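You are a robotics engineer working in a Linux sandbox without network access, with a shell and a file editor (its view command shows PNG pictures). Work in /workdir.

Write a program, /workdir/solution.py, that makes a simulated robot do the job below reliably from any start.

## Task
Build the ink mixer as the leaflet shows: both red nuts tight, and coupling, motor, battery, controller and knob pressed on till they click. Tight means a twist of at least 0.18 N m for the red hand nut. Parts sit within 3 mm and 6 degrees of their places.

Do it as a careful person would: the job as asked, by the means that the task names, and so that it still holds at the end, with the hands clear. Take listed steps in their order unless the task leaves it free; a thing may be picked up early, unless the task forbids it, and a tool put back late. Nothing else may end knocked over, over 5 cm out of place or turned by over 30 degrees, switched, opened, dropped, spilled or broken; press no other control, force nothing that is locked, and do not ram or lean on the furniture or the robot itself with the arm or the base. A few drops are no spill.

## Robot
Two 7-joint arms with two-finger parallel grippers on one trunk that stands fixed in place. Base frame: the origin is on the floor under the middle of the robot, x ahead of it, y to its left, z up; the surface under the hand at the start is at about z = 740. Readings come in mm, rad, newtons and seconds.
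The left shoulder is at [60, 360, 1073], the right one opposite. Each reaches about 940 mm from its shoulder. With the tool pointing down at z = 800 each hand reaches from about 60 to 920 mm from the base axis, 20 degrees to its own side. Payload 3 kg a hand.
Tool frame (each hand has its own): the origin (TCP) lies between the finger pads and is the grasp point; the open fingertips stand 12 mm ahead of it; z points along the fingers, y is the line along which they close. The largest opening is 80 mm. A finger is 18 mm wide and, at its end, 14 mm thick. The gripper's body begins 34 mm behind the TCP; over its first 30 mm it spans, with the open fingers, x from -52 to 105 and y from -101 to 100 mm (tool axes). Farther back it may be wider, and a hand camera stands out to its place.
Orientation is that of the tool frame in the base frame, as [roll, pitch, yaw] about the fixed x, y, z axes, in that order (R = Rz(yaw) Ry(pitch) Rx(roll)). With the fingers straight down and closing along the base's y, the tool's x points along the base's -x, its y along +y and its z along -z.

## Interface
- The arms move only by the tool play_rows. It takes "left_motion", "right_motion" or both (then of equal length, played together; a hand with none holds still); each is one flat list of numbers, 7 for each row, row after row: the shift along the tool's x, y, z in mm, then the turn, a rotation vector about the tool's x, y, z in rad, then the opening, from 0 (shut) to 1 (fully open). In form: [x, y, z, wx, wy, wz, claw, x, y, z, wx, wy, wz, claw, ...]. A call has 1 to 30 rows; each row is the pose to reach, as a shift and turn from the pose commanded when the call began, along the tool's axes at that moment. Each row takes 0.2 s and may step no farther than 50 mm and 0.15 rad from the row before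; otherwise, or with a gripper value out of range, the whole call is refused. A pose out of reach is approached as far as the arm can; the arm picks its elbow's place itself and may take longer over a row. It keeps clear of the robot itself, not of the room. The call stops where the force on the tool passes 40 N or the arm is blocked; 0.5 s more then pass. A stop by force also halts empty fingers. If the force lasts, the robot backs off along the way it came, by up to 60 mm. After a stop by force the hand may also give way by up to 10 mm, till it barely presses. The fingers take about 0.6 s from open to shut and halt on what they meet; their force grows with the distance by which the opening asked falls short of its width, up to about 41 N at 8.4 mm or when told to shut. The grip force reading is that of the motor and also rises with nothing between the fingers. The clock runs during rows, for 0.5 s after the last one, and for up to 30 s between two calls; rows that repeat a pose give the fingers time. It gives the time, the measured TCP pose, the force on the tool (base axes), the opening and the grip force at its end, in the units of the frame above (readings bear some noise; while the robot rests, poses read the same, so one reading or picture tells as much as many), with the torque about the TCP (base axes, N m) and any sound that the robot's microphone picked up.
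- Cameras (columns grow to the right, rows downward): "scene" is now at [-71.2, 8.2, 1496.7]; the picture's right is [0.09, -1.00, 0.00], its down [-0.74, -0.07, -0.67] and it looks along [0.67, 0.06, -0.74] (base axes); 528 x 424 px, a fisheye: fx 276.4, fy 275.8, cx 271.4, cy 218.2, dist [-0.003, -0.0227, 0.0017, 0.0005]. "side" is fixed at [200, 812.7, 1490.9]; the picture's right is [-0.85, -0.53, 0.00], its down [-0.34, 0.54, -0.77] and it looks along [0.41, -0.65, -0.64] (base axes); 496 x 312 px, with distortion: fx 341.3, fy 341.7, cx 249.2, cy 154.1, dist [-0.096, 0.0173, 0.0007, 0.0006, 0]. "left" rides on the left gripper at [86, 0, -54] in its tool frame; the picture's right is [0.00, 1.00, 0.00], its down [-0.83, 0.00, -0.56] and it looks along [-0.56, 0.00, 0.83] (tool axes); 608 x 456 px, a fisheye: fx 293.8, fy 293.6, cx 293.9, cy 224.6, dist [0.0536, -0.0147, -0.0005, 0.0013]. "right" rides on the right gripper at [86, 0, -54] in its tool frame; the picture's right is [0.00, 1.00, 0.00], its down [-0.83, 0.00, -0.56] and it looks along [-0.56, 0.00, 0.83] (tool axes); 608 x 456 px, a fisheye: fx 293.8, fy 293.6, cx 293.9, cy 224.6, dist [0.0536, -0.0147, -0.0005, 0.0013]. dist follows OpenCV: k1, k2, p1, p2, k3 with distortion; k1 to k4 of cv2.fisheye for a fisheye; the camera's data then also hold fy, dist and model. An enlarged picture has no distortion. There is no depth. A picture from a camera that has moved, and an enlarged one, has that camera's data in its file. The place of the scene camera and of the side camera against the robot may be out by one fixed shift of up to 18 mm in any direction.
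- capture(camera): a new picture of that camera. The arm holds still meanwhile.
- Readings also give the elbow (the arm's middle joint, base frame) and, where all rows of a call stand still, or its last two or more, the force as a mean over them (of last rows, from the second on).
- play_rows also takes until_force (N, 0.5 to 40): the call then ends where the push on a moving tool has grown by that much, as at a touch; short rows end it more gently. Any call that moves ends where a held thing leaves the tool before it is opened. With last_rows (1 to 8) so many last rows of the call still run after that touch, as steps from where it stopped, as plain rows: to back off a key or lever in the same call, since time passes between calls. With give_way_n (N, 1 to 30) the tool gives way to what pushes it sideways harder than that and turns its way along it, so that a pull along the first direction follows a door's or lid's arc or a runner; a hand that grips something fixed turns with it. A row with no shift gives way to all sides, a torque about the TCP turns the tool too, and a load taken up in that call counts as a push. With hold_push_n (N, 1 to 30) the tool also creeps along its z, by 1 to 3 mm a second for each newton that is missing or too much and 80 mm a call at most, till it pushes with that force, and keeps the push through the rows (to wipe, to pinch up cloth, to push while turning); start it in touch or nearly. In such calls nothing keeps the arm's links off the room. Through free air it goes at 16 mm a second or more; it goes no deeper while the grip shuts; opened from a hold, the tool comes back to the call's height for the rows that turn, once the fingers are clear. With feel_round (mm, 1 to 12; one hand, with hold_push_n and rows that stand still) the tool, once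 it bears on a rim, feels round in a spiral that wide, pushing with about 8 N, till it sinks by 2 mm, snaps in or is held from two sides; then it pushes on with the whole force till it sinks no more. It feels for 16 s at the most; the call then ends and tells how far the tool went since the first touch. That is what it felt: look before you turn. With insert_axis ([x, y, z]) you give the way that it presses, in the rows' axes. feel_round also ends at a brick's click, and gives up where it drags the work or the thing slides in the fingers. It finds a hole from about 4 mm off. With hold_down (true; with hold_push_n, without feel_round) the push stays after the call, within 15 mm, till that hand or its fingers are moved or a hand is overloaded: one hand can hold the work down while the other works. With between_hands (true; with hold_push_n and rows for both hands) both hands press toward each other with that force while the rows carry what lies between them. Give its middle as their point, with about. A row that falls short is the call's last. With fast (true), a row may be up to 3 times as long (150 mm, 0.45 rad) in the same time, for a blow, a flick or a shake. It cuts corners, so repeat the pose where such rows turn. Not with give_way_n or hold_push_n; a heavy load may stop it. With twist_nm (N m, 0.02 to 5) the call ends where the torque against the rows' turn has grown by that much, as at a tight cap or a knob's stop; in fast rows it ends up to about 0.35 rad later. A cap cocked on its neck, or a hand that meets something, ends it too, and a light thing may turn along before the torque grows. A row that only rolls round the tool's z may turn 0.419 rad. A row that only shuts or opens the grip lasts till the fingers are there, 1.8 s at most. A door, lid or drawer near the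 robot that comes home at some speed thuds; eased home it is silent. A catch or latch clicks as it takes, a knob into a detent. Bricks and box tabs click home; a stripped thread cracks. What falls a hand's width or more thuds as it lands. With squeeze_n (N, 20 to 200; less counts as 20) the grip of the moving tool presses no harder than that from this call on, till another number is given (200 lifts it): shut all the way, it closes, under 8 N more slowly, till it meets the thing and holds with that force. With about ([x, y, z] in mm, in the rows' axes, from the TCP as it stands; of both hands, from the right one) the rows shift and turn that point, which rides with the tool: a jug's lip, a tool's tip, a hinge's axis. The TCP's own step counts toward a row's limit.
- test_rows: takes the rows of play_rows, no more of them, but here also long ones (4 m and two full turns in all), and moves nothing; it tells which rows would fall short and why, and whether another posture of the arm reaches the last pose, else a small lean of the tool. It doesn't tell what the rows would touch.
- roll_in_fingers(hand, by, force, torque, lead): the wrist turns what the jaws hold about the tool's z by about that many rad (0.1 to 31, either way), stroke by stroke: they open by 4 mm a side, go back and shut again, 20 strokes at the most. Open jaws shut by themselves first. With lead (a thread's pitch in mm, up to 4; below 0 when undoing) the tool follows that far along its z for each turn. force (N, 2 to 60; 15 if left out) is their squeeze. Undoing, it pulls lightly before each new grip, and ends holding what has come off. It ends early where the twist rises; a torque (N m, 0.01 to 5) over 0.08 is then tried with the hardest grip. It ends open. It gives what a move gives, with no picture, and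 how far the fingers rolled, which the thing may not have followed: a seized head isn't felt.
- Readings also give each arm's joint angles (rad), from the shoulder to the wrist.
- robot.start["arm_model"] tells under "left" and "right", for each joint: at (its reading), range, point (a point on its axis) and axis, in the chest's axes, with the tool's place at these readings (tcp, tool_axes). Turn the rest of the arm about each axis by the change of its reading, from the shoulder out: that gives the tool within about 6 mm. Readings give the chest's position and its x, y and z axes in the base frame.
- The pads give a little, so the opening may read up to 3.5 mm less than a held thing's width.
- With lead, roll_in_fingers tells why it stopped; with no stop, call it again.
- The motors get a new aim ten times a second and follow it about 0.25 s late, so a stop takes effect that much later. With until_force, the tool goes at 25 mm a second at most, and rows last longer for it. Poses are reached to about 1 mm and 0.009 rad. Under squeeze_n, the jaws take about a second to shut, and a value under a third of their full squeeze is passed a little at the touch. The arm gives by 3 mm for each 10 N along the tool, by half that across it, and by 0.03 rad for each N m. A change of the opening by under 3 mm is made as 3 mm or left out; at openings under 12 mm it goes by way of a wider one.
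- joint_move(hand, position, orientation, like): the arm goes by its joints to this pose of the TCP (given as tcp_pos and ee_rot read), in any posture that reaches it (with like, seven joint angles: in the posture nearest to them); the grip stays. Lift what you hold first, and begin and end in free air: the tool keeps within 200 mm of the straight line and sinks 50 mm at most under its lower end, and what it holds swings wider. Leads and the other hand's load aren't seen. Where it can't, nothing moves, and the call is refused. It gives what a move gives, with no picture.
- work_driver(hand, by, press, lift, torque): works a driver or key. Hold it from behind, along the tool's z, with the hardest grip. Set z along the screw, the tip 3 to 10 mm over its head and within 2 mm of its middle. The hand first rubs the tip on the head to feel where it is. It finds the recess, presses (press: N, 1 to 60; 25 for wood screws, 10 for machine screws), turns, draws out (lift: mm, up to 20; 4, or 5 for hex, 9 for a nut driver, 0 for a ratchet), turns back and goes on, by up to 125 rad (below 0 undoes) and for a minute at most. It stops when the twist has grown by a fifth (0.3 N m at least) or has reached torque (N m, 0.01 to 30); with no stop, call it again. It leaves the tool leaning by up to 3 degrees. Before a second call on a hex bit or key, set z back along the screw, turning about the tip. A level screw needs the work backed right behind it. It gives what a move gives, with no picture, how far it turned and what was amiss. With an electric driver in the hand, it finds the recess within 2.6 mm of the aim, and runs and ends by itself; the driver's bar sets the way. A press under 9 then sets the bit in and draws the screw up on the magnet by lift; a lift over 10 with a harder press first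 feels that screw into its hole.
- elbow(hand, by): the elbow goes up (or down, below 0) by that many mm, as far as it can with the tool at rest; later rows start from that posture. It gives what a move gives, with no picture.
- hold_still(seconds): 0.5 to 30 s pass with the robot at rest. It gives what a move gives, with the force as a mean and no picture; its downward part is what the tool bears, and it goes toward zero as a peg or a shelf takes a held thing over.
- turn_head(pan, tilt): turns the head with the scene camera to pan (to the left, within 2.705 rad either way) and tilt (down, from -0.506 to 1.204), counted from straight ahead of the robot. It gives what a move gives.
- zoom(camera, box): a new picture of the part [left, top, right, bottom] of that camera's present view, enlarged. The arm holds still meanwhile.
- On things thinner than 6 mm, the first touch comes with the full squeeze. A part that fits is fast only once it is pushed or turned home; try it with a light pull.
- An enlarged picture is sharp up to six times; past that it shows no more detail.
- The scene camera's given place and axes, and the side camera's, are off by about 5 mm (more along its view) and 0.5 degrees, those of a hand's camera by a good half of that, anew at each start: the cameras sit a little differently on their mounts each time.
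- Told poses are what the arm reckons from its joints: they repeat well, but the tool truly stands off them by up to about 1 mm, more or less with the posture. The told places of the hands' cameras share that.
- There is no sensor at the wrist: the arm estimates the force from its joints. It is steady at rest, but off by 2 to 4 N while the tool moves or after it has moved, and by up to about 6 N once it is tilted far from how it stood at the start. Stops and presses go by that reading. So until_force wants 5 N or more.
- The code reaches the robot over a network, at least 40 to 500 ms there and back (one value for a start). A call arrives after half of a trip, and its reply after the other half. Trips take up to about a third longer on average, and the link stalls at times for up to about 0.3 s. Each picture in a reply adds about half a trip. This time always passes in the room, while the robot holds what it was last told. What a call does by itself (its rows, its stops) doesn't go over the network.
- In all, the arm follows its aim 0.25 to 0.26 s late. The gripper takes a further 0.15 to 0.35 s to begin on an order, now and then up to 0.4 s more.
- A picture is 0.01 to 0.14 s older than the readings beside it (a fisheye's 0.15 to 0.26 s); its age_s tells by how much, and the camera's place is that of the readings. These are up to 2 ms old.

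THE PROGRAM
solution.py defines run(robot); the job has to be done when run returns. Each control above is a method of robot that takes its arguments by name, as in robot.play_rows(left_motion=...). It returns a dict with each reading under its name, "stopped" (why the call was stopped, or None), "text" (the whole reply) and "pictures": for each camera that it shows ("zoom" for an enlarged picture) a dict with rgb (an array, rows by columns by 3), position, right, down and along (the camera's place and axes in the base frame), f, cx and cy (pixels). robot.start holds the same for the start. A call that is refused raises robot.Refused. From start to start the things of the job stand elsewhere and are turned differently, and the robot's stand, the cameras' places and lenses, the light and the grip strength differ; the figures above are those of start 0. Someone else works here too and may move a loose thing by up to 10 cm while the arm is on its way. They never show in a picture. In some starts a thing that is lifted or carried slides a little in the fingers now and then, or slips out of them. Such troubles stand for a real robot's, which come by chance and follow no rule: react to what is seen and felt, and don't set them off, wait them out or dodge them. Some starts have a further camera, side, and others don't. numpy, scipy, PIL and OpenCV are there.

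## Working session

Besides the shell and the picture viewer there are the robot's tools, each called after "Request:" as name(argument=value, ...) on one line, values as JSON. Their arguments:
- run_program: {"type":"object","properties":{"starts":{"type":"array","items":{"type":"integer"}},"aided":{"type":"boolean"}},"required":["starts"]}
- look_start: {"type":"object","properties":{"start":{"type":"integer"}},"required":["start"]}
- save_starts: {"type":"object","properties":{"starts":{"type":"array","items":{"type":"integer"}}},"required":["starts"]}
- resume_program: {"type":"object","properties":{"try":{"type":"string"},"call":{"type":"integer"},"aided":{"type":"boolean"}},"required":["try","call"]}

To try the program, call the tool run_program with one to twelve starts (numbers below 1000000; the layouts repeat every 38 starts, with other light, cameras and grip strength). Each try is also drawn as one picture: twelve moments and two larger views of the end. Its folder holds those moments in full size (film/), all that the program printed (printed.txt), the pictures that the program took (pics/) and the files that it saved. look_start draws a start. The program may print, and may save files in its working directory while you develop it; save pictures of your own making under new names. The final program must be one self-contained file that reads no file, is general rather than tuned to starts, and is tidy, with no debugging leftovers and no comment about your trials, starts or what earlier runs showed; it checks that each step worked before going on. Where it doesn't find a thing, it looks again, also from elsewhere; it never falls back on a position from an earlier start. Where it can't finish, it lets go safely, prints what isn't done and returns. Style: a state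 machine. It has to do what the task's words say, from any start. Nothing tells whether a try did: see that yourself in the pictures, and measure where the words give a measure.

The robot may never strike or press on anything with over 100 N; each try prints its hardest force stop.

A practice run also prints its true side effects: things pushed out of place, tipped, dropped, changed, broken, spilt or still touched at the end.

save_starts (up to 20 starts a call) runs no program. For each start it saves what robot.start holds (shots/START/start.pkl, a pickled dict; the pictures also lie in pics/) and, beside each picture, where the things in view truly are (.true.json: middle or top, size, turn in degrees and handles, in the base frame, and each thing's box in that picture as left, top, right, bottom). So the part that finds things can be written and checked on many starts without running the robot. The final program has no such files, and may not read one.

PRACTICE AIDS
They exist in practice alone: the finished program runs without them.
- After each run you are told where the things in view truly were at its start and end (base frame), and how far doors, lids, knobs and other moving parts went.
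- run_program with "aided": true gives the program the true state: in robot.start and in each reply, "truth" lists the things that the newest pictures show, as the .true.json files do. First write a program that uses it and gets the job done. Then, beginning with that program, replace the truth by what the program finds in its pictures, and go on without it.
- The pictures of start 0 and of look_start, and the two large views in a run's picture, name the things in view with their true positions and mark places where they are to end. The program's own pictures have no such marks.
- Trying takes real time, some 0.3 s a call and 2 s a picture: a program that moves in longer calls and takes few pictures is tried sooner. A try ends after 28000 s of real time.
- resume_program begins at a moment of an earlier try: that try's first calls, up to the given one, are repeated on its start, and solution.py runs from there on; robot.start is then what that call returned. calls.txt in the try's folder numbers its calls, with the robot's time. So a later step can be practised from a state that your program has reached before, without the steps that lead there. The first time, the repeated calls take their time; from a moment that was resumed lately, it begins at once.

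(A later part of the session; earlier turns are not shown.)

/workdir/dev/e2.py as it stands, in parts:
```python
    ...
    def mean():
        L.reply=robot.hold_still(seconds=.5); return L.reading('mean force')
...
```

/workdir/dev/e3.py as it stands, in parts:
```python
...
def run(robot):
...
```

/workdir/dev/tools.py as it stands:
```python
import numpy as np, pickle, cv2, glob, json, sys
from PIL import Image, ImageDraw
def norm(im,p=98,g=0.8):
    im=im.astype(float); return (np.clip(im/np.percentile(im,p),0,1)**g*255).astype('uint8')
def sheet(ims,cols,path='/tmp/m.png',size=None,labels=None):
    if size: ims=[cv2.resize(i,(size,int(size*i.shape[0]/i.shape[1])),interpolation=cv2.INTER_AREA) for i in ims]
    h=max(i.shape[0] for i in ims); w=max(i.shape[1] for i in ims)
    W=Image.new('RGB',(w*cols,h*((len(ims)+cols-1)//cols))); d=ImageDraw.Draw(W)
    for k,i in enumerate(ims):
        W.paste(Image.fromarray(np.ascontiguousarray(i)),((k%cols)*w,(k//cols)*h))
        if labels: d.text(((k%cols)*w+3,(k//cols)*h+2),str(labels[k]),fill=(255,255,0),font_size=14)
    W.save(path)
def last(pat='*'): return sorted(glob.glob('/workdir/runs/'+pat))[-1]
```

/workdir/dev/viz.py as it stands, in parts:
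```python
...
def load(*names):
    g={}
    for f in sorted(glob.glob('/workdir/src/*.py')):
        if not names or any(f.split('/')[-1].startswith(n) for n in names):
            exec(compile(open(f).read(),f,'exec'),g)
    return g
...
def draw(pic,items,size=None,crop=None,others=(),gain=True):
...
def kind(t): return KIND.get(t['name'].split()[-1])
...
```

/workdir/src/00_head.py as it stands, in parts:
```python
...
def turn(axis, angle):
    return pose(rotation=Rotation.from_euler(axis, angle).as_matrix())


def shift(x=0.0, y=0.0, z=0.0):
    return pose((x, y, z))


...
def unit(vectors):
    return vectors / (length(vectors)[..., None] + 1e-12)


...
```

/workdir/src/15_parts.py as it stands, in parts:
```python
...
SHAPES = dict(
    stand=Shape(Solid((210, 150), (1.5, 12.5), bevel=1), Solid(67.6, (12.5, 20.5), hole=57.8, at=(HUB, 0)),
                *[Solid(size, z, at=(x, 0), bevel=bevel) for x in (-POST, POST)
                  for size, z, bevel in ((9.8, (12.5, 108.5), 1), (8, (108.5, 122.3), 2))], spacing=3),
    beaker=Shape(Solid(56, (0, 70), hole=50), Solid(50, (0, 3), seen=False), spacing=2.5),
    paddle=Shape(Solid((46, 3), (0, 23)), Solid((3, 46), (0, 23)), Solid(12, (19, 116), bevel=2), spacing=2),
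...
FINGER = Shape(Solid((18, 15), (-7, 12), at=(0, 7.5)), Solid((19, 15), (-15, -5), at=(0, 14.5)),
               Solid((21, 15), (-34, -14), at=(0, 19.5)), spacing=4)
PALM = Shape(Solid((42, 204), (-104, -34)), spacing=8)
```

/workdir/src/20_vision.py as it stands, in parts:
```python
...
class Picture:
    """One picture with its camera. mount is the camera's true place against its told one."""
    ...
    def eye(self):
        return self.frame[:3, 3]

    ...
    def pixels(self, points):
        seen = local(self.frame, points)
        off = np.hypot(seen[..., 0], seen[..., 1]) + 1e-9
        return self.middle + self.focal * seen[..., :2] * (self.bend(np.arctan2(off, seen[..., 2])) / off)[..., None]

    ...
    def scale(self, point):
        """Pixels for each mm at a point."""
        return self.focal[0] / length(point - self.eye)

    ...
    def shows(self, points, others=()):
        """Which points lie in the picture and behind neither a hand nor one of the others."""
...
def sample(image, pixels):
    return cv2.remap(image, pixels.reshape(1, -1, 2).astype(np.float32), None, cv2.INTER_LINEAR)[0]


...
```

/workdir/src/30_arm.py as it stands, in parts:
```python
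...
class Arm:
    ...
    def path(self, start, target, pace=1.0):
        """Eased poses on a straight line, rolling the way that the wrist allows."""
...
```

Request:
run_program(starts=[13,14,16,17,22,23,24,26,28,33,36,37])

```text
start 13: the program ran to its end; ended at 54 s after 27 calls; force stops 0; side effects: none; picture: runs/010_start13/film.png
truly, at the start (base frame, mm): mixer stand middle [649.0, 89.0, 801.0], turned 177.0 degrees; mixing beaker middle [581.0, 444.0, 783.0], turned 179.0 degrees; stirring paddle middle [610.0, 686.0, 757.0], turned 98.0 degrees; splash lid middle [796.0, 337.0, 756.0], turned -95.0 degrees; spacer tube middle [788.0, 556.0, 792.0], turned 172.0 degrees; spacer tube middle [739.0, 541.0, 792.0], turned 174.0 degrees; mixer bridge middle [828.0, -204.0, 756.0], turned 92.0 degrees; shaft bush middle [598.0, 511.0, 756.0], turned -116.0 degrees; red hand nut middle [528.0, -26.0, 757.0], turned 134.0 degrees; red hand nut middle [457.0, -160.0, 749.0], turned 64.0 degrees; drive coupling middle [519.0, 577.0, 749.0], turned -177.0 degrees; mixer motor middle [589.0, 290.0, 772.0], turned -44.0 degrees; battery pack middle [672.0, -313.0, 763.0], turned 70.0 degrees; speed controller middle [621.0, -69.0, 763.0], turned 65.0 degrees; speed knob middle [432.0, -228.0, 749.0], turned -43.0 degrees; mixer parts board middle [680.0, -175.0, 744.0], turned -90.0 degrees
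truly, at the end (base frame, mm): mixer stand middle [649.0, 89.0, 801.0], turned 177.0 degrees; mixing beaker middle [581.0, 444.0, 783.0], turned 179.0 degrees; stirring paddle middle [610.0, 686.0, 757.0], turned 98.0 degrees; splash lid middle [796.0, 337.0, 756.0], turned -95.0 degrees; spacer tube middle [788.0, 556.0, 792.0], turned 172.0 degrees; spacer tube middle [739.0, 541.0, 792.0], turned 174.0 degrees; mixer bridge middle [828.0, -204.0, 756.0], turned 92.0 degrees; shaft bush middle [598.0, 511.0, 756.0], turned -116.0 degrees; red hand nut middle [528.0, -26.0, 757.0], turned 134.0 degrees; red hand nut middle [457.0, -160.0, 749.0], turned 64.0 degrees; drive coupling middle [519.0, 577.0, 749.0], turned -177.0 degrees; mixer motor middle [589.0, 290.0, 772.0], turned -44.0 degrees; battery pack middle [672.0, -313.0, 763.0], turned 70.0 degrees; speed controller middle [621.0, -69.0, 763.0], turned 65.0 degrees; speed knob middle [432.0, -228.0, 749.0], turned -43.0 degrees; leaflet middle [955.0, 120.0, 873.0], turned -90.0 degrees

start 14: the program ran to its end; ended at 50 s after 27 calls; force stops 0; side effects: none; picture: runs/010_start14/film.png
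truly, at the start (base frame, mm): mixer stand middle [710.0, 79.0, 801.0], turned -94.0 degrees; mixing beaker middle [863.0, 424.0, 783.0], turned 0.0 degrees; stirring paddle middle [778.0, 634.0, 757.0], turned -3.0 degrees; splash lid middle [909.0, 347.0, 756.0], turned -1.0 degrees; spacer tube middle [765.0, 408.0, 792.0], turned 168.0 degrees; spacer tube middle [750.0, 360.0, 792.0], turned 118.0 degrees; mixer bridge middle [849.0, -207.0, 756.0], turned -92.0 degrees; shaft bush middle [670.0, 455.0, 756.0], turned -90.0 degrees; red hand nut middle [649.0, -147.0, 757.0], turned -117.0 degrees; red hand nut middle [621.0, -329.0, 757.0], turned -109.0 degrees; drive coupling middle [662.0, 539.0, 752.0], turned 173.0 degrees; mixer motor middle [708.0, 291.0, 772.0], turned -134.0 degrees; battery pack middle [774.0, -341.0, 763.0], turned 18.0 degrees; speed controller middle [716.0, -107.0, 763.0], turned 13.0 degrees; speed knob middle [673.0, -281.0, 757.0], turned 81.0 degrees; yellow t-shirt middle [525.0, -633.0, 772.0], its own corners (two of the hem, then the upper outer ends) [[520.0, -554.0, 741.0], [529.0, -626.0, 741.0], [426.0, -682.0, 741.0], [601.0, -578.0, 741.0]], the middle of its top edge [502.0, -717.0, 745.0], 21% lying open
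truly, at the end (base frame, mm): mixer stand middle [710.0, 79.0, 801.0], turned -94.0 degrees; mixing beaker middle [863.0, 424.0, 783.0], turned 0.0 degrees; stirring paddle middle [778.0, 634.0, 757.0], turned -3.0 degrees; splash lid middle [909.0, 347.0, 756.0], turned -1.0 degrees; spacer tube middle [765.0, 408.0, 792.0], turned 168.0 degrees; spacer tube middle [750.0, 360.0, 792.0], turned 118.0 degrees; mixer bridge middle [849.0, -207.0, 756.0], turned -92.0 degrees; shaft bush middle [670.0, 455.0, 756.0], turned -90.0 degrees; red hand nut middle [649.0, -147.0, 757.0], turned -117.0 degrees; red hand nut middle [621.0, -329.0, 757.0], turned -109.0 degrees; drive coupling middle [662.0, 539.0, 752.0], turned 173.0 degrees; mixer motor middle [708.0, 291.0, 772.0], turned -134.0 degrees; battery pack middle [774.0, -341.0, 763.0], turned 18.0 degrees; speed controller middle [716.0, -107.0, 763.0], turned 13.0 degrees; speed knob middle [673.0, -281.0, 757.0], turned 81.0 degrees; mixer parts board middle [780.0, 365.0, 752.0], turned -90.0 degrees

start 16: the program ran to its end; ended at 61 s after 27 calls; force stops 0; side effects: none; picture: runs/010_start16/film.png
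truly, at the start (base frame, mm): mixer stand middle [720.0, 9.0, 801.0], turned -14.0 degrees; mixing beaker middle [579.0, 490.0, 779.0], turned 175.0 degrees; stirring paddle middle [758.0, 324.0, 806.0], turned 69.0 degrees; splash lid middle [806.0, 402.0, 756.0], turned -166.0 degrees; spacer tube middle [705.0, 461.0, 792.0], turned 103.0 degrees; spacer tube middle [717.0, 385.0, 792.0], turned -66.0 degrees; mixer bridge middle [755.0, -250.0, 756.0], turned -90.0 degrees; shaft bush middle [656.0, 430.0, 756.0], turned -118.0 degrees; red hand nut middle [486.0, -123.0, 754.0], turned -99.0 degrees; red hand nut middle [571.0, -330.0, 757.0], turned 82.0 degrees; drive coupling middle [501.0, 401.0, 754.0], turned 130.0 degrees; mixer motor middle [529.0, 265.0, 772.0], turned 55.0 degrees; battery pack middle [710.0, -434.0, 761.0], turned -179.0 degrees; speed controller middle [603.0, -165.0, 763.0], turned -81.0 degrees; speed knob middle [468.0, -352.0, 749.0], turned 43.0 degrees; mixer parts board middle [680.0, 315.0, 752.0], turned -90.0 degrees
truly, at the end (base frame, mm): mixer stand middle [720.0, 9.0, 801.0], turned -14.0 degrees; mixing beaker middle [579.0, 490.0, 779.0], turned 175.0 degrees; stirring paddle middle [758.0, 324.0, 806.0], turned 69.0 degrees; splash lid middle [806.0, 402.0, 756.0], turned -166.0 degrees; spacer tube middle [705.0, 461.0, 792.0], turned 103.0 degrees; spacer tube middle [717.0, 385.0, 792.0], turned -66.0 degrees; mixer bridge middle [755.0, -250.0, 756.0], turned -90.0 degrees; shaft bush middle [656.0, 430.0, 756.0], turned -118.0 degrees; red hand nut middle [486.0, -123.0, 754.0], turned -99.0 degrees; red hand nut middle [571.0, -330.0, 757.0], turned 82.0 degrees; drive coupling middle [501.0, 401.0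, 754.0], turned 130.0 degrees; mixer motor middle [529.0, 265.0, 772.0], turned 55.0 degrees; battery pack middle [710.0, -434.0, 761.0], turned -179.0 degrees; speed controller middle [603.0, -165.0, 763.0], turned -81.0 degrees; speed knob middle [468.0, -352.0, 749.0], turned 43.0 degrees; mixer parts board middle [680.0, 315.0, 752.0], turned -90.0 degrees

start 17: the program ran to its end; ended at 60 s after 27 calls; force stops 0; side effects: none; picture: runs/010_start17/film.png
truly, at the start (base frame, mm): mixer stand middle [682.0, 60.0, 801.0], turned -8.0 degrees; mixing beaker middle [685.0, 539.0, 779.0], turned -156.0 degrees; stirring paddle middle [824.0, 385.0, 806.0], turned 52.0 degrees; splash lid middle [843.0, 252.0, 756.0], turned -4.0 degrees; spacer tube middle [694.0, 334.0, 792.0], turned -93.0 degrees; spacer tube middle [754.0, 397.0, 792.0], turned 109.0 degrees; mixer bridge middle [817.0, -253.0, 756.0], turned -97.0 degrees; shaft bush middle [663.0, 428.0, 756.0], turned 39.0 degrees; red hand nut middle [496.0, -95.0, 749.0], turned 64.0 degrees; red hand nut middle [648.0, -193.0, 757.0], turned 120.0 degrees; drive coupling middle [523.0, 397.0, 749.0], turned 94.0 degrees; mixer motor middle [512.0, 220.0, 764.0], turned 103.0 degrees; battery pack middle [690.0, -325.0, 768.0], turned -90.0 degrees; speed controller middle [547.0, -154.0, 760.0], turned 91.0 degrees; speed knob middle [495.0, -188.0, 749.0], turned 37.0 degrees; mixer parts board middle [730.0, 365.0, 752.0], turned -90.0 degrees
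truly, at the end (base frame, mm): mixer stand middle [682.0, 60.0, 801.0], turned -8.0 degrees; mixing beaker middle [685.0, 539.0, 779.0], turned -156.0 degrees; stirring paddle middle [824.0, 385.0, 806.0], turned 52.0 degrees; splash lid middle [843.0, 252.0, 756.0], turned -4.0 degrees; spacer tube middle [694.0, 334.0, 792.0], turned -93.0 degrees; spacer tube middle [754.0, 397.0, 792.0], turned 109.0 degrees; mixer bridge middle [817.0, -253.0, 756.0], turned -97.0 degrees; shaft bush middle [663.0, 428.0, 756.0], turned 39.0 degrees; red hand nut middle [496.0, -95.0, 749.0], turned 64.0 degrees; red hand nut middle [648.0, -193.0, 757.0], turned 120.0 degrees; drive coupling middle [523.0, 397.0, 749.0], turned 94.0 degrees; mixer motor middle [512.0, 220.0, 764.0], turned 103.0 degrees; battery pack middle [690.0, -325.0, 768.0], turned -90.0 degrees; speed controller middle [547.0, -154.0, 760.0], turned 91.0 degrees; speed knob middle [495.0, -188.0, 749.0], turned 37.0 degrees; mixer parts board middle [730.0, 365.0, 752.0], turned -90.0 degrees

start 22: the program ran to its end; ended at 54 s after 27 calls; force stops 0; side effects: none; picture: runs/010_start22/film.png
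truly, at the start (base frame, mm): mixer stand middle [803.0, 130.0, 801.0], turned 83.0 degrees; mixing beaker middle [783.0, 545.0, 783.0], turned -176.0 degrees; stirring paddle middle [839.0, 463.0, 806.0], turned -127.0 degrees; splash lid middle [840.0, 316.0, 756.0], turned 60.0 degrees; spacer tube middle [676.0, 617.0, 752.0], turned 6.0 degrees; spacer tube middle [622.0, 464.0, 792.0], turned 159.0 degrees; mixer bridge middle [817.0, -203.0, 756.0], turned 95.0 degrees; shaft bush middle [772.0, 429.0, 756.0], turned 123.0 degrees; red hand nut middle [533.0, -64.0, 754.0], turned -98.0 degrees; red hand nut middle [653.0, -212.0, 757.0], turned 89.0 degrees; drive coupling middle [580.0, 521.0, 757.0], turned 0.0 degrees; mixer motor middle [453.0, 298.0, 764.0], turned 26.0 degrees; battery pack middle [690.0, -275.0, 768.0], turned -90.0 degrees; speed controller middle [613.0, -111.0, 763.0], turned -34.0 degrees; speed knob middle [416.0, -146.0, 749.0], turned 30.0 degrees; mixer parts board middle [730.0, -175.0, 744.0], turned -90.0 degrees
truly, at the end (base frame, mm): mixer stand middle [803.0, 130.0, 801.0], turned 83.0 degrees; mixing beaker middle [783.0, 545.0, 783.0], turned -176.0 degrees; stirring paddle middle [839.0, 463.0, 806.0], turned -127.0 degrees; splash lid middle [840.0, 316.0, 756.0], turned 60.0 degrees; spacer tube middle [676.0, 617.0, 752.0], turned 6.0 degrees; spacer tube middle [622.0, 464.0, 792.0], turned 159.0 degrees; mixer bridge middle [817.0, -203.0, 756.0], turned 95.0 degrees; shaft bush middle [772.0, 429.0, 756.0], turned 123.0 degrees; red hand nut middle [533.0, -64.0, 754.0], turned -98.0 degrees; red hand nut middle [653.0, -212.0, 757.0], turned 89.0 degrees; drive coupling middle [580.0, 521.0, 757.0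], turned 0.0 degrees; mixer motor middle [453.0, 298.0, 764.0], turned 26.0 degrees; battery pack middle [690.0, -275.0, 768.0], turned -90.0 degrees; speed controller middle [613.0, -111.0, 763.0], turned -34.0 degrees; speed knob middle [416.0, -146.0, 749.0], turned 30.0 degrees; mixer parts board middle [730.0, -175.0, 744.0], turned -90.0 degrees

start 23: the program ran to its end; ended at 53 s after 27 calls; force stops 0; side effects: none; picture: runs/010_start23/film.png
truly, at the start (base frame, mm): mixer stand middle [741.0, 165.0, 801.0], turned 83.0 degrees; mixing beaker middle [639.0, 635.0, 780.0], turned -64.0 degrees; stirring paddle middle [789.0, 452.0, 806.0], turned 11.0 degrees; splash lid middle [719.0, 333.0, 756.0], turned -7.0 degrees; spacer tube middle [720.0, 640.0, 784.0], turned -130.0 degrees; spacer tube middle [690.0, 544.0, 792.0], turned 113.0 degrees; mixer bridge middle [805.0, -100.0, 756.0], turned -90.0 degrees; shaft bush middle [747.0, 522.0, 756.0], turned 20.0 degrees; red hand nut middle [617.0, -36.0, 757.0], turned -133.0 degrees; red hand nut middle [607.0, -152.0, 757.0], turned -9.0 degrees; drive coupling middle [465.0, 482.0, 749.0], turned -63.0 degrees; mixer motor middle [580.0, 365.0, 772.0], turned -34.0 degrees; battery pack middle [690.0, -225.0, 768.0], turned -90.0 degrees; speed controller middle [683.0, -135.0, 763.0], turned 96.0 degrees; speed knob middle [556.0, -299.0, 752.0], turned 4.0 degrees; mixer parts board middle [730.0, -125.0, 744.0], turned -90.0 degrees
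truly, at the end (base frame, mm): mixer stand middle [741.0, 165.0, 801.0], turned 83.0 degrees; mixing beaker middle [639.0, 635.0, 780.0], turned -64.0 degrees; stirring paddle middle [789.0, 452.0, 806.0], turned 11.0 degrees; splash lid middle [719.0, 333.0, 756.0], turned -7.0 degrees; spacer tube middle [720.0, 640.0, 784.0], turned -130.0 degrees; spacer tube middle [690.0, 544.0, 792.0], turned 113.0 degrees; mixer bridge middle [805.0, -100.0, 756.0], turned -90.0 degrees; shaft bush middle [747.0, 522.0, 756.0], turned 20.0 degrees; red hand nut middle [617.0, -36.0, 757.0], turned -133.0 degrees; red hand nut middle [607.0, -152.0, 757.0], turned -9.0 degrees; drive coupling middle [465.0, 482.0, 749.0], turned -63.0 degrees; mixer motor middle [580.0, 365.0, 772.0], turned -34.0 degrees; battery pack middle [690.0, -225.0, 768.0], turned -90.0 degrees; speed controller middle [683.0, -135.0, 763.0], turned 96.0 degrees; speed knob middle [556.0, -299.0, 752.0], turned 4.0 degrees; mixer parts board middle [730.0, -125.0, 744.0], turned -90.0 degrees

start 24: the program ran to its end; ended at 50 s after 27 calls; force stops 0; side effects: none; picture: runs/010_start24/film.png
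truly, at the start (base frame, mm): mixer stand middle [644.0, 64.0, 801.0], turned -175.0 degrees; mixing beaker middle [675.0, 355.0, 783.0], turned -1.0 degrees; stirring paddle middle [567.0, 609.0, 753.0], turned -153.0 degrees; splash lid middle [726.0, 271.0, 756.0], turned -167.0 degrees; spacer tube middle [759.0, 368.0, 792.0], turned 50.0 degrees; spacer tube middle [719.0, 497.0, 792.0], turned 51.0 degrees; mixer bridge middle [755.0, -200.0, 756.0], turned -90.0 degrees; shaft bush middle [694.0, 433.0, 756.0], turned 53.0 degrees; red hand nut middle [459.0, -120.0, 749.0], turned -119.0 degrees; red hand nut middle [432.0, -240.0, 749.0], turned -35.0 degrees; drive coupling middle [474.0, 357.0, 749.0], turned -101.0 degrees; mixer motor middle [570.0, 224.0, 772.0], turned 78.0 degrees; battery pack middle [679.0, -356.0, 763.0], turned -145.0 degrees; speed controller middle [625.0, -155.0, 763.0], turned -90.0 degrees; speed knob middle [542.0, -365.0, 757.0], turned -169.0 degrees; mixer parts board middle [680.0, 365.0, 752.0], turned -90.0 degrees
truly, at the end (base frame, mm): mixer stand middle [644.0, 64.0, 801.0], turned -175.0 degrees; mixing beaker middle [675.0, 355.0, 783.0], turned -1.0 degrees; stirring paddle middle [567.0, 609.0, 753.0], turned -153.0 degrees; splash lid middle [726.0, 271.0, 756.0], turned -167.0 degrees; spacer tube middle [759.0, 368.0, 792.0], turned 50.0 degrees; spacer tube middle [719.0, 497.0, 792.0], turned 51.0 degrees; mixer bridge middle [755.0, -200.0, 756.0], turned -90.0 degrees; shaft bush middle [694.0, 433.0, 756.0], turned 53.0 degrees; red hand nut middle [459.0, -120.0, 749.0], turned -119.0 degrees; red hand nut middle [432.0, -240.0, 749.0], turned -35.0 degrees; drive coupling middle [474.0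, 357.0, 749.0], turned -101.0 degrees; mixer motor middle [570.0, 224.0, 772.0], turned 78.0 degrees; battery pack middle [679.0, -356.0, 763.0], turned -145.0 degrees; speed controller middle [625.0, -155.0, 763.0], turned -90.0 degrees; speed knob middle [542.0, -365.0, 757.0], turned -169.0 degrees; leaflet middle [964.0, 62.0, 873.0], turned -90.0 degrees

start 26: the program ran to its end; ended at 48 s after 27 calls; force stops 0; side effects: none; picture: runs/010_start26/film.png
truly, at the start (base frame, mm): mixer stand middle [797.0, 180.0, 801.0], turned -82.0 degrees; mixing beaker middle [854.0, 527.0, 783.0], turned 84.0 degrees; stirring paddle middle [880.0, 445.0, 806.0], turned -90.0 degrees; splash lid middle [807.0, 399.0, 756.0], turned 81.0 degrees; spacer tube middle [710.0, 663.0, 752.0], turned -178.0 degrees; spacer tube middle [740.0, 461.0, 792.0], turned -87.0 degrees; mixer bridge middle [842.0, -56.0, 756.0], turned -77.0 degrees; shaft bush middle [792.0, 613.0, 756.0], turned 129.0 degrees; red hand nut middle [626.0, 49.0, 754.0], turned 2.0 degrees; red hand nut middle [495.0, -186.0, 749.0], turned 126.0 degrees; drive coupling middle [564.0, 509.0, 749.0], turned -72.0 degrees; mixer motor middle [642.0, 414.0, 772.0], turned 145.0 degrees; battery pack middle [778.0, -271.0, 763.0], turned 32.0 degrees; speed controller middle [708.0, -31.0, 763.0], turned -84.0 degrees; speed knob middle [558.0, -78.0, 749.0], turned -47.0 degrees; mixer parts board middle [780.0, -125.0, 744.0], turned -90.0 degrees
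truly, at the end (base frame, mm): mixer stand middle [797.0, 180.0, 801.0], turned -82.0 degrees; mixing beaker middle [854.0, 527.0, 783.0], turned 84.0 degrees; stirring paddle middle [880.0, 445.0, 806.0], turned -90.0 degrees; splash lid middle [807.0, 399.0, 756.0], turned 81.0 degrees; spacer tube middle [710.0, 663.0, 752.0], turned -178.0 degrees; spacer tube middle [740.0, 461.0, 792.0], turned -87.0 degrees; mixer bridge middle [842.0, -56.0, 756.0], turned -77.0 degrees; shaft bush middle [792.0, 613.0, 756.0], turned 129.0 degrees; red hand nut middle [626.0, 49.0, 754.0], turned 2.0 degrees; red hand nut middle [495.0, -186.0, 749.0], turned 126.0 degrees; drive coupling middle [564.0, 509.0, 749.0], turned -72.0 degrees; mixer motor middle [642.0, 414.0, 772.0], turned 145.0 degrees; battery pack middle [778.0, -271.0, 763.0], turned 32.0 degrees; speed controller middle [708.0, -31.0, 763.0], turned -84.0 degrees; speed knob middle [558.0, -78.0, 749.0], turned -47.0 degrees; mixer parts board middle [780.0, -125.0, 744.0], turned -90.0 degrees

start 28: the program ran to its end; ended at 53 s after 27 calls; force stops 0; side effects: none; picture: runs/010_start28/film.png
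truly, at the start (base frame, mm): mixer stand middle [776.0, 220.0, 801.0], turned -96.0 degrees; mixing beaker middle [726.0, 477.0, 783.0], turned -43.0 degrees; stirring paddle middle [810.0, 557.0, 806.0], turned -61.0 degrees; splash lid middle [841.0, 386.0, 756.0], turned -171.0 degrees; spacer tube middle [826.0, 471.0, 792.0], turned 60.0 degrees; spacer tube middle [744.0, 687.0, 784.0], turned -117.0 degrees; mixer bridge middle [805.0, -50.0, 756.0], turned -90.0 degrees; shaft bush middle [721.0, 563.0, 756.0], turned 97.0 degrees; red hand nut middle [526.0, 86.0, 749.0], turned -125.0 degrees; red hand nut middle [510.0, -114.0, 749.0], turned 27.0 degrees; drive coupling middle [505.0, 552.0, 749.0], turned 148.0 degrees; mixer motor middle [599.0, 408.0, 772.0], turned 34.0 degrees; battery pack middle [685.0, -200.0, 763.0], turned 145.0 degrees; speed controller middle [665.0, 43.0, 763.0], turned 22.0 degrees; speed knob middle [491.0, -48.0, 749.0], turned 22.0 degrees; mixer parts board middle [730.0, -75.0, 744.0], turned -90.0 degrees
truly, at the end (base frame, mm): mixer stand middle [776.0, 220.0, 801.0], turned -96.0 degrees; mixing beaker middle [726.0, 477.0, 783.0], turned -43.0 degrees; stirring paddle middle [810.0, 557.0, 806.0], turned -61.0 degrees; splash lid middle [841.0, 386.0, 756.0], turned -171.0 degrees; spacer tube middle [826.0, 471.0, 792.0], turned 60.0 degrees; spacer tube middle [744.0, 687.0, 784.0], turned -117.0 degrees; mixer bridge middle [805.0, -50.0, 756.0], turned -90.0 degrees; shaft bush middle [721.0, 563.0, 756.0], turned 97.0 degrees; red hand nut middle [526.0, 86.0, 749.0], turned -125.0 degrees; red hand nut middle [510.0, -114.0, 749.0], turned 27.0 degrees; drive coupling middle [505.0, 552.0, 749.0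], turned 148.0 degrees; mixer motor middle [599.0, 408.0, 772.0], turned 34.0 degrees; battery pack middle [685.0, -200.0, 763.0], turned 145.0 degrees; speed controller middle [665.0, 43.0, 763.0], turned 22.0 degrees; speed knob middle [491.0, -48.0, 749.0], turned 22.0 degrees; mixer parts board middle [730.0, -75.0, 744.0], turned -90.0 degrees

start 33: the program ran to its end; ended at 62 s after 27 calls; force stops 0; side effects: none; picture: runs/010_start33/film.png
truly, at the start (base frame, mm): mixer stand middle [714.0, 178.0, 801.0], turned -81.0 degrees; mixing beaker middle [636.0, 512.0, 783.0], turned -37.0 degrees; stirring paddle middle [761.0, 426.0, 806.0], turned -53.0 degrees; splash lid middle [675.0, 385.0, 756.0], turned -90.0 degrees; spacer tube middle [709.0, 532.0, 792.0], turned 136.0 degrees; spacer tube middle [659.0, 674.0, 752.0], turned -1.0 degrees; mixer bridge middle [739.0, -78.0, 756.0], turned 92.0 degrees; shaft bush middle [607.0, 638.0, 748.0], turned -85.0 degrees; red hand nut middle [452.0, -16.0, 749.0], turned 79.0 degrees; red hand nut middle [512.0, -200.0, 757.0], turned 154.0 degrees; drive coupling middle [530.0, 626.0, 753.0], turned -42.0 degrees; mixer motor middle [596.0, 351.0, 772.0], turned 8.0 degrees; battery pack middle [686.0, -288.0, 761.0], turned -126.0 degrees; speed controller middle [582.0, -56.0, 763.0], turned -75.0 degrees; speed knob middle [580.0, -222.0, 757.0], turned 139.0 degrees; mixer parts board middle [680.0, -125.0, 744.0], turned -90.0 degrees
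truly, at the end (base frame, mm): mixer stand middle [714.0, 178.0, 801.0], turned -81.0 degrees; mixing beaker middle [636.0, 512.0, 783.0], turned -37.0 degrees; stirring paddle middle [761.0, 426.0, 806.0], turned -53.0 degrees; splash lid middle [675.0, 385.0, 756.0], turned -90.0 degrees; spacer tube middle [709.0, 532.0, 792.0], turned 136.0 degrees; spacer tube middle [659.0, 674.0, 752.0], turned -1.0 degrees; mixer bridge middle [739.0, -78.0, 756.0], turned 92.0 degrees; shaft bush middle [607.0, 638.0, 748.0], turned -85.0 degrees; red hand nut middle [452.0, -16.0, 749.0], turned 79.0 degrees; red hand nut middle [512.0, -200.0, 757.0], turned 154.0 degrees; drive coupling middle [530.0, 626.0, 753.0], turned -42.0 degrees; mixer motor middle [596.0, 351.0, 772.0], turned 8.0 degrees; battery pack middle [686.0, -288.0, 761.0], turned -126.0 degrees; speed controller middle [582.0, -56.0, 763.0], turned -75.0 degrees; speed knob middle [580.0, -222.0, 757.0], turned 139.0 degrees; mixer parts board middle [680.0, -125.0, 744.0], turned -90.0 degrees

start 36: the program ran to its end; ended at 53 s after 27 calls; force stops 0; side effects: none; picture: runs/010_start36/film.png
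truly, at the start (base frame, mm): mixer stand middle [684.0, 157.0, 801.0], turned -11.0 degrees; mixing beaker middle [704.0, 533.0, 783.0], turned 179.0 degrees; stirring paddle middle [780.0, 445.0, 806.0], turned -90.0 degrees; splash lid middle [681.0, 413.0, 756.0], turned -92.0 degrees; spacer tube middle [731.0, 640.0, 784.0], turned 105.0 degrees; spacer tube middle [680.0, 590.0, 792.0], turned 134.0 degrees; mixer bridge middle [755.0, -100.0, 756.0], turned -90.0 degrees; shaft bush middle [621.0, 508.0, 756.0], turned -124.0 degrees; red hand nut middle [480.0, 64.0, 749.0], turned -143.0 degrees; red hand nut middle [443.0, -82.0, 749.0], turned -177.0 degrees; drive coupling middle [518.0, 445.0, 757.0], turned 5.0 degrees; mixer motor middle [421.0, 304.0, 764.0], turned 21.0 degrees; battery pack middle [642.0, -272.0, 763.0], turned -107.0 degrees; speed controller middle [718.0, -288.0, 760.0], turned -92.0 degrees; speed knob middle [587.0, -265.0, 757.0], turned -77.0 degrees; mixer parts board middle [680.0, -125.0, 744.0], turned -90.0 degrees
truly, at the end (base frame, mm): mixer stand middle [684.0, 157.0, 801.0], turned -11.0 degrees; mixing beaker middle [704.0, 533.0, 783.0], turned 179.0 degrees; stirring paddle middle [780.0, 445.0, 806.0], turned -90.0 degrees; splash lid middle [681.0, 413.0, 756.0], turned -92.0 degrees; spacer tube middle [731.0, 640.0, 784.0], turned 105.0 degrees; spacer tube middle [680.0, 590.0, 792.0], turned 134.0 degrees; mixer bridge middle [755.0, -100.0, 756.0], turned -90.0 degrees; shaft bush middle [621.0, 508.0, 756.0], turned -124.0 degrees; red hand nut middle [480.0, 64.0, 749.0], turned -143.0 degrees; red hand nut middle [443.0, -82.0, 749.0], turned -177.0 degrees; drive coupling middle [518.0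, 445.0, 757.0], turned 5.0 degrees; mixer motor middle [421.0, 304.0, 764.0], turned 21.0 degrees; battery pack middle [642.0, -272.0, 763.0], turned -107.0 degrees; speed controller middle [718.0, -288.0, 760.0], turned -92.0 degrees; speed knob middle [587.0, -265.0, 757.0], turned -77.0 degrees; mixer parts board middle [680.0, -125.0, 744.0], turned -90.0 degrees

start 37: the program ran to its end; ended at 54 s after 27 calls; force stops 0; side effects: none; picture: runs/010_start37/film.png
truly, at the start (base frame, mm): mixer stand middle [709.0, 12.0, 801.0], turned -90.0 degrees; mixing beaker middle [570.0, 304.0, 783.0], turned 175.0 degrees; stirring paddle middle [769.0, 312.0, 806.0], turned -7.0 degrees; splash lid middle [682.0, 203.0, 756.0], turned 153.0 degrees; spacer tube middle [586.0, 435.0, 792.0], turned -83.0 degrees; spacer tube middle [613.0, 361.0, 792.0], turned 128.0 degrees; mixer bridge middle [755.0, -250.0, 756.0], turned -90.0 degrees; shaft bush middle [783.0, 465.0, 752.0], turned -64.0 degrees; red hand nut middle [522.0, -93.0, 749.0], turned 98.0 degrees; red hand nut middle [613.0, -271.0, 757.0], turned 51.0 degrees; drive coupling middle [519.0, 416.0, 757.0], turned -76.0 degrees; mixer motor middle [471.0, 142.0, 764.0], turned 166.0 degrees; battery pack middle [652.0, -440.0, 760.0], turned 64.0 degrees; speed controller middle [622.0, -134.0, 763.0], turned 60.0 degrees; speed knob middle [512.0, -416.0, 757.0], turned -4.0 degrees; mixer parts board middle [680.0, -275.0, 744.0], turned -90.0 degrees
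truly, at the end (base frame, mm): mixer stand middle [709.0, 12.0, 801.0], turned -90.0 degrees; mixing beaker middle [570.0, 304.0, 783.0], turned 175.0 degrees; stirring paddle middle [769.0, 312.0, 806.0], turned -7.0 degrees; splash lid middle [682.0, 203.0, 756.0], turned 153.0 degrees; spacer tube middle [586.0, 435.0, 792.0], turned -83.0 degrees; spacer tube middle [613.0, 361.0, 792.0], turned 128.0 degrees; mixer bridge middle [755.0, -250.0, 756.0], turned -90.0 degrees; shaft bush middle [783.0, 465.0, 752.0], turned -64.0 degrees; red hand nut middle [522.0, -93.0, 749.0], turned 98.0 degrees; red hand nut middle [613.0, -271.0, 757.0], turned 51.0 degrees; drive coupling middle [519.0, 416.0, 757.0], turned -76.0 degrees; mixer motor middle [471.0, 142.0, 764.0], turned 166.0 degrees; battery pack middle [652.0, -440.0, 760.0], turned 64.0 degrees; speed controller middle [622.0, -134.0, 763.0], turned 60.0 degrees; speed knob middle [512.0, -416.0, 757.0], turned -4.0 degrees; mixer parts board middle [671.0, 310.0, 752.0], turned -91.0 degrees
```

```bash
cd /workdir; cat runs/010*/printed.txt | head -30
```

```text
(no output)
```

```bash
cd /workdir && cat > dev/truth.py <<'E'
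import json,glob
def truth(n):
    n=n%38; out=[]
    for f in glob.glob(f'/workdir/shots/{n}/pics/*.true.json'):
        for t in json.load(open(f))['things']:
            if not any(o['name']==t['name'] and o['centre']==t['centre'] for o in out): out.append(t)
    return out
E
python3 - <<'E'
import sys; sys.path.insert(0,'/workdir/dev')
from truth import *
names=set()
for n in range(38):
    T=truth(n); names|={t['name'] for t in T}
    print(n,[(t['name'].split()[-1][:4],[int(v) for v in t['centre'][:2]],[int(v) for v in t['size']] if 'leaf' in t['name'] else '',int(t['yaw'])) for t in T if 'leaflet' in t['name'] or 'board' in t['name']], len([t for t in T if t['name'].split()[-1] in 'stand beaker paddle lid tube bridge bush nut coupling motor pack controller knob']))
print(names)
E
```

```text
0 [('boar', [730, -175], '', -90)] 15
1 [('boar', [729, -133], '', -90)] 15
2 [('boar', [730, 415], '', -90)] 15
3 [('boar', [680, -75], '', -90)] 15
4 [('boar', [680, 515], '', -90)] 15
5 [('boar', [720, -222], '', -89)] 15
6 [('boar', [730, 265], '', -90)] 15
7 [('boar', [730, 365], '', -90)] 15
8 [('boar', [730, -75], '', -90)] 15
9 [('boar', [730, 365], '', -90)] 15
10 [('boar', [722, -204], '', -90)] 15
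11 [('boar', [680, 365], '', -90)] 15
12 [('boar', [680, -225], '', -90)] 15
13 [('boar', [680, -175], '', -90)] 15
14 [] 15
15 [('boar', [730, -125], '', -90)] 15
16 [('boar', [680, 315], '', -90)] 15
17 [('boar', [730, 365], '', -90)] 15
18 [('boar', [780, 365], '', -90)] 15
19 [('boar', [730, -225], '', -90)] 15
20 [('boar', [722, 450], '', -91)] 15
21 [('boar', [680, -175], '', -90)] 15
22 [('boar', [730, -175], '', -90)] 15
23 [('boar', [730, -125], '', -90)] 15
24 [('boar', [680, 365], '', -90)] 15
25 [] 15
26 [('boar', [780, -125], '', -90)] 15
27 [('boar', [723, -295], '', -92)] 15
28 [('boar', [730, -75], '', -90)] 15
29 [('boar', [730, -125], '', -90)] 15
30 [('boar', [680, -125], '', -90)] 15
31 [('boar', [730, 365], '', -90)] 15
32 [('boar', [672, -116], '', -89)] 15
33 [('boar', [680, -125], '', -90)] 15
34 [('boar', [780, 365], '', -90)] 15
35 [('boar', [680, -125], '', -90)] 15
36 [('boar', [680, -125], '', -90)] 15
37 [('boar', [680, -275], '', -90)] 15
{'yellow t-shirt', 'mixer bridge', 'stirring paddle', 'mixer stand', 'mixer parts board', 'drive coupling', 'mixer motor', 'speed controller', 'battery pack', 'mixing beaker', 'red hand nut', 'speed knob', 'shaft bush', 'splash lid', 'spacer tube'}
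```

```bash
cd /workdir && cat >> dev/viz.py <<'E'
from truth import truth
def survey(run):
    out=pickle.load(open(run+'/out.pkl','rb')); M={'left':np.eye(4),'right':np.eye(4)}; P=[]
    for side,d,T,w in out:
        f=shift(y=w/2); P.append(Picture(d,M[side],[(FINGER,T@f),(FINGER,T@turn('z',np.pi)@f),(PALM,T)]))
    return P
def num(run): return int(run.split('start')[-1])
E
cat > dev/m6.py <<'E'
import sys; sys.path.insert(0,'/workdir/dev')
from viz import *
runs=sorted(glob.glob('runs/010_*'))
rows={k:[] for k in SHAPES}; cols={k:[] for k in list(SHAPES)+['board','table']}
for r in runs:
    P=survey(r); T=truth(num(r))
    for p in P:
        g=np.array([(x,y,740.) for x in range(300,900,20) for y in range(-450,750,20)]); g=g[p.shows(g)]
        c=np.log(sample(p.rgb,p.pixels(g)).astype(float)+5); p.bg=np.median(c-c.mean(1,keepdims=True),0)
        cols['table']+=list((c-p.bg)[::12])
    for t in T:
        k=kind(t)
        if not k: continue
        c=np.array(t['centre'],float); V=[p for p in P if p.shows(c+np.array([[15,15,0],[-15,15,0],[15,-15,0],[-15,-15,0.]])).all() and p.scale(c)>.6]
        for p in V:
            d=np.random.default_rng(0).normal(size=(30,3)); d=unit(d)*min(t['size'])*.35 if k not in('stand','bridge','paddle','lid') else unit(d)*{'stand':(70,70,0),'bridge':(14,14,0),'paddle':(3,3,3),'lid':(22,22,0)}[k]-(0,0,49*(k=='stand'))
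            cols[k]+=list(np.log(sample(p.rgb,p.pixels(c+d)).astype(float)+5)-p.bg)
        if k in('paddle','bush','coupling','knob'):
            V.sort(key=lambda p:-p.scale(c)); rows[k]+=[draw(p,[],110,(c,SHAPES[k].radius*1.5)) for p in V[:3]]+[np.zeros((110,110,3),'uint8')]*(3-len(V))
sheet(sum([rows[k][:36] for k in('paddle','bush','coupling','knob')],[]),18)
im=np.full((900,1500,3),255,'uint8')
pal=dict(stand=(255,120,0),beaker=(200,200,200),paddle=(255,0,255),lid=(0,200,200),spacer=(0,0,0),bridge=(120,120,255),bush=(130,90,0),nut=(255,0,0),coupling=(230,230,0),motor=(90,90,90),battery=(0,160,0),controller=(0,0,255),knob=(255,180,180),table=(120,255,120))
for k in ['table']+list(SHAPES):
    c=np.array(cols[k]); a=c[:,0]-c[:,1]; b=c[:,1]-c[:,2]
    print(k,len(c),'r-g',np.percentile(a,[10,50,90]).round(2),'g-b',np.percentile(b,[10,50,90]).round(2),'L',np.exp(np.percentile(c.mean(1),[10,50,90])).round())
    for x,y in list(zip(a,b))[::2]: cv2.circle(im,(int(800+400*x),int(560-350*y)),1,pal[k],-1)
Image.fromarray(im).save('/tmp/m2.png')
E
python3 dev/m6.py
```

```text
table 9527 r-g [-0.09 -0.    0.05] g-b [-0.07  0.    0.06] L [ 51.  79. 149.]
stand 1500 r-g [0.13 0.47 0.53] g-b [-0.09  0.3   0.45] L [ 48.  76. 112.]
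beaker 1410 r-g [-0.21 -0.16 -0.11] g-b [-0.24 -0.16 -0.11] L [ 44. 112. 253.]
paddle 1410 r-g [-0.2  -0.07 -0.03] g-b [-0.25 -0.01  0.05] L [ 70. 109. 168.]
lid 1710 r-g [-1.54 -1.27 -0.59] g-b [-0.25 -0.22 -0.2 ] L [ 69. 107. 163.]
spacer 2880 r-g [-0.2  -0.14 -0.05] g-b [-0.27 -0.2  -0.05] L [28. 49. 89.]
bridge 1710 r-g [-0.22 -0.2  -0.15] g-b [-0.3  -0.28 -0.22] L [38. 74. 92.]
bush 1620 r-g [-0.08  0.08  0.3 ] g-b [0.1  0.68 1.12] L [ 13.  52. 130.]
nut 3060 r-g [0.66 0.89 1.36] g-b [-0.23 -0.19 -0.12] L [18. 60. 83.]
coupling 1350 r-g [-0.2  -0.05  0.01] g-b [0.2  0.96 1.44] L [ 79. 138. 214.]
motor 1770 r-g [-0.27 -0.24 -0.2 ] g-b [-0.34 -0.31 -0.27] L [ 65. 101. 171.]
battery 1530 r-g [-1.11 -0.97 -0.2 ] g-b [-0.27  0.32  0.39] L [37. 56. 71.]
controller 1560 r-g [-0.7  -0.62 -0.44] g-b [-0.86 -0.82 -0.69] L [56. 71. 84.]
knob 1500 r-g [-0.2  -0.19 -0.17] g-b [-0.23 -0.21 -0.19] L [103. 154. 197.]
```

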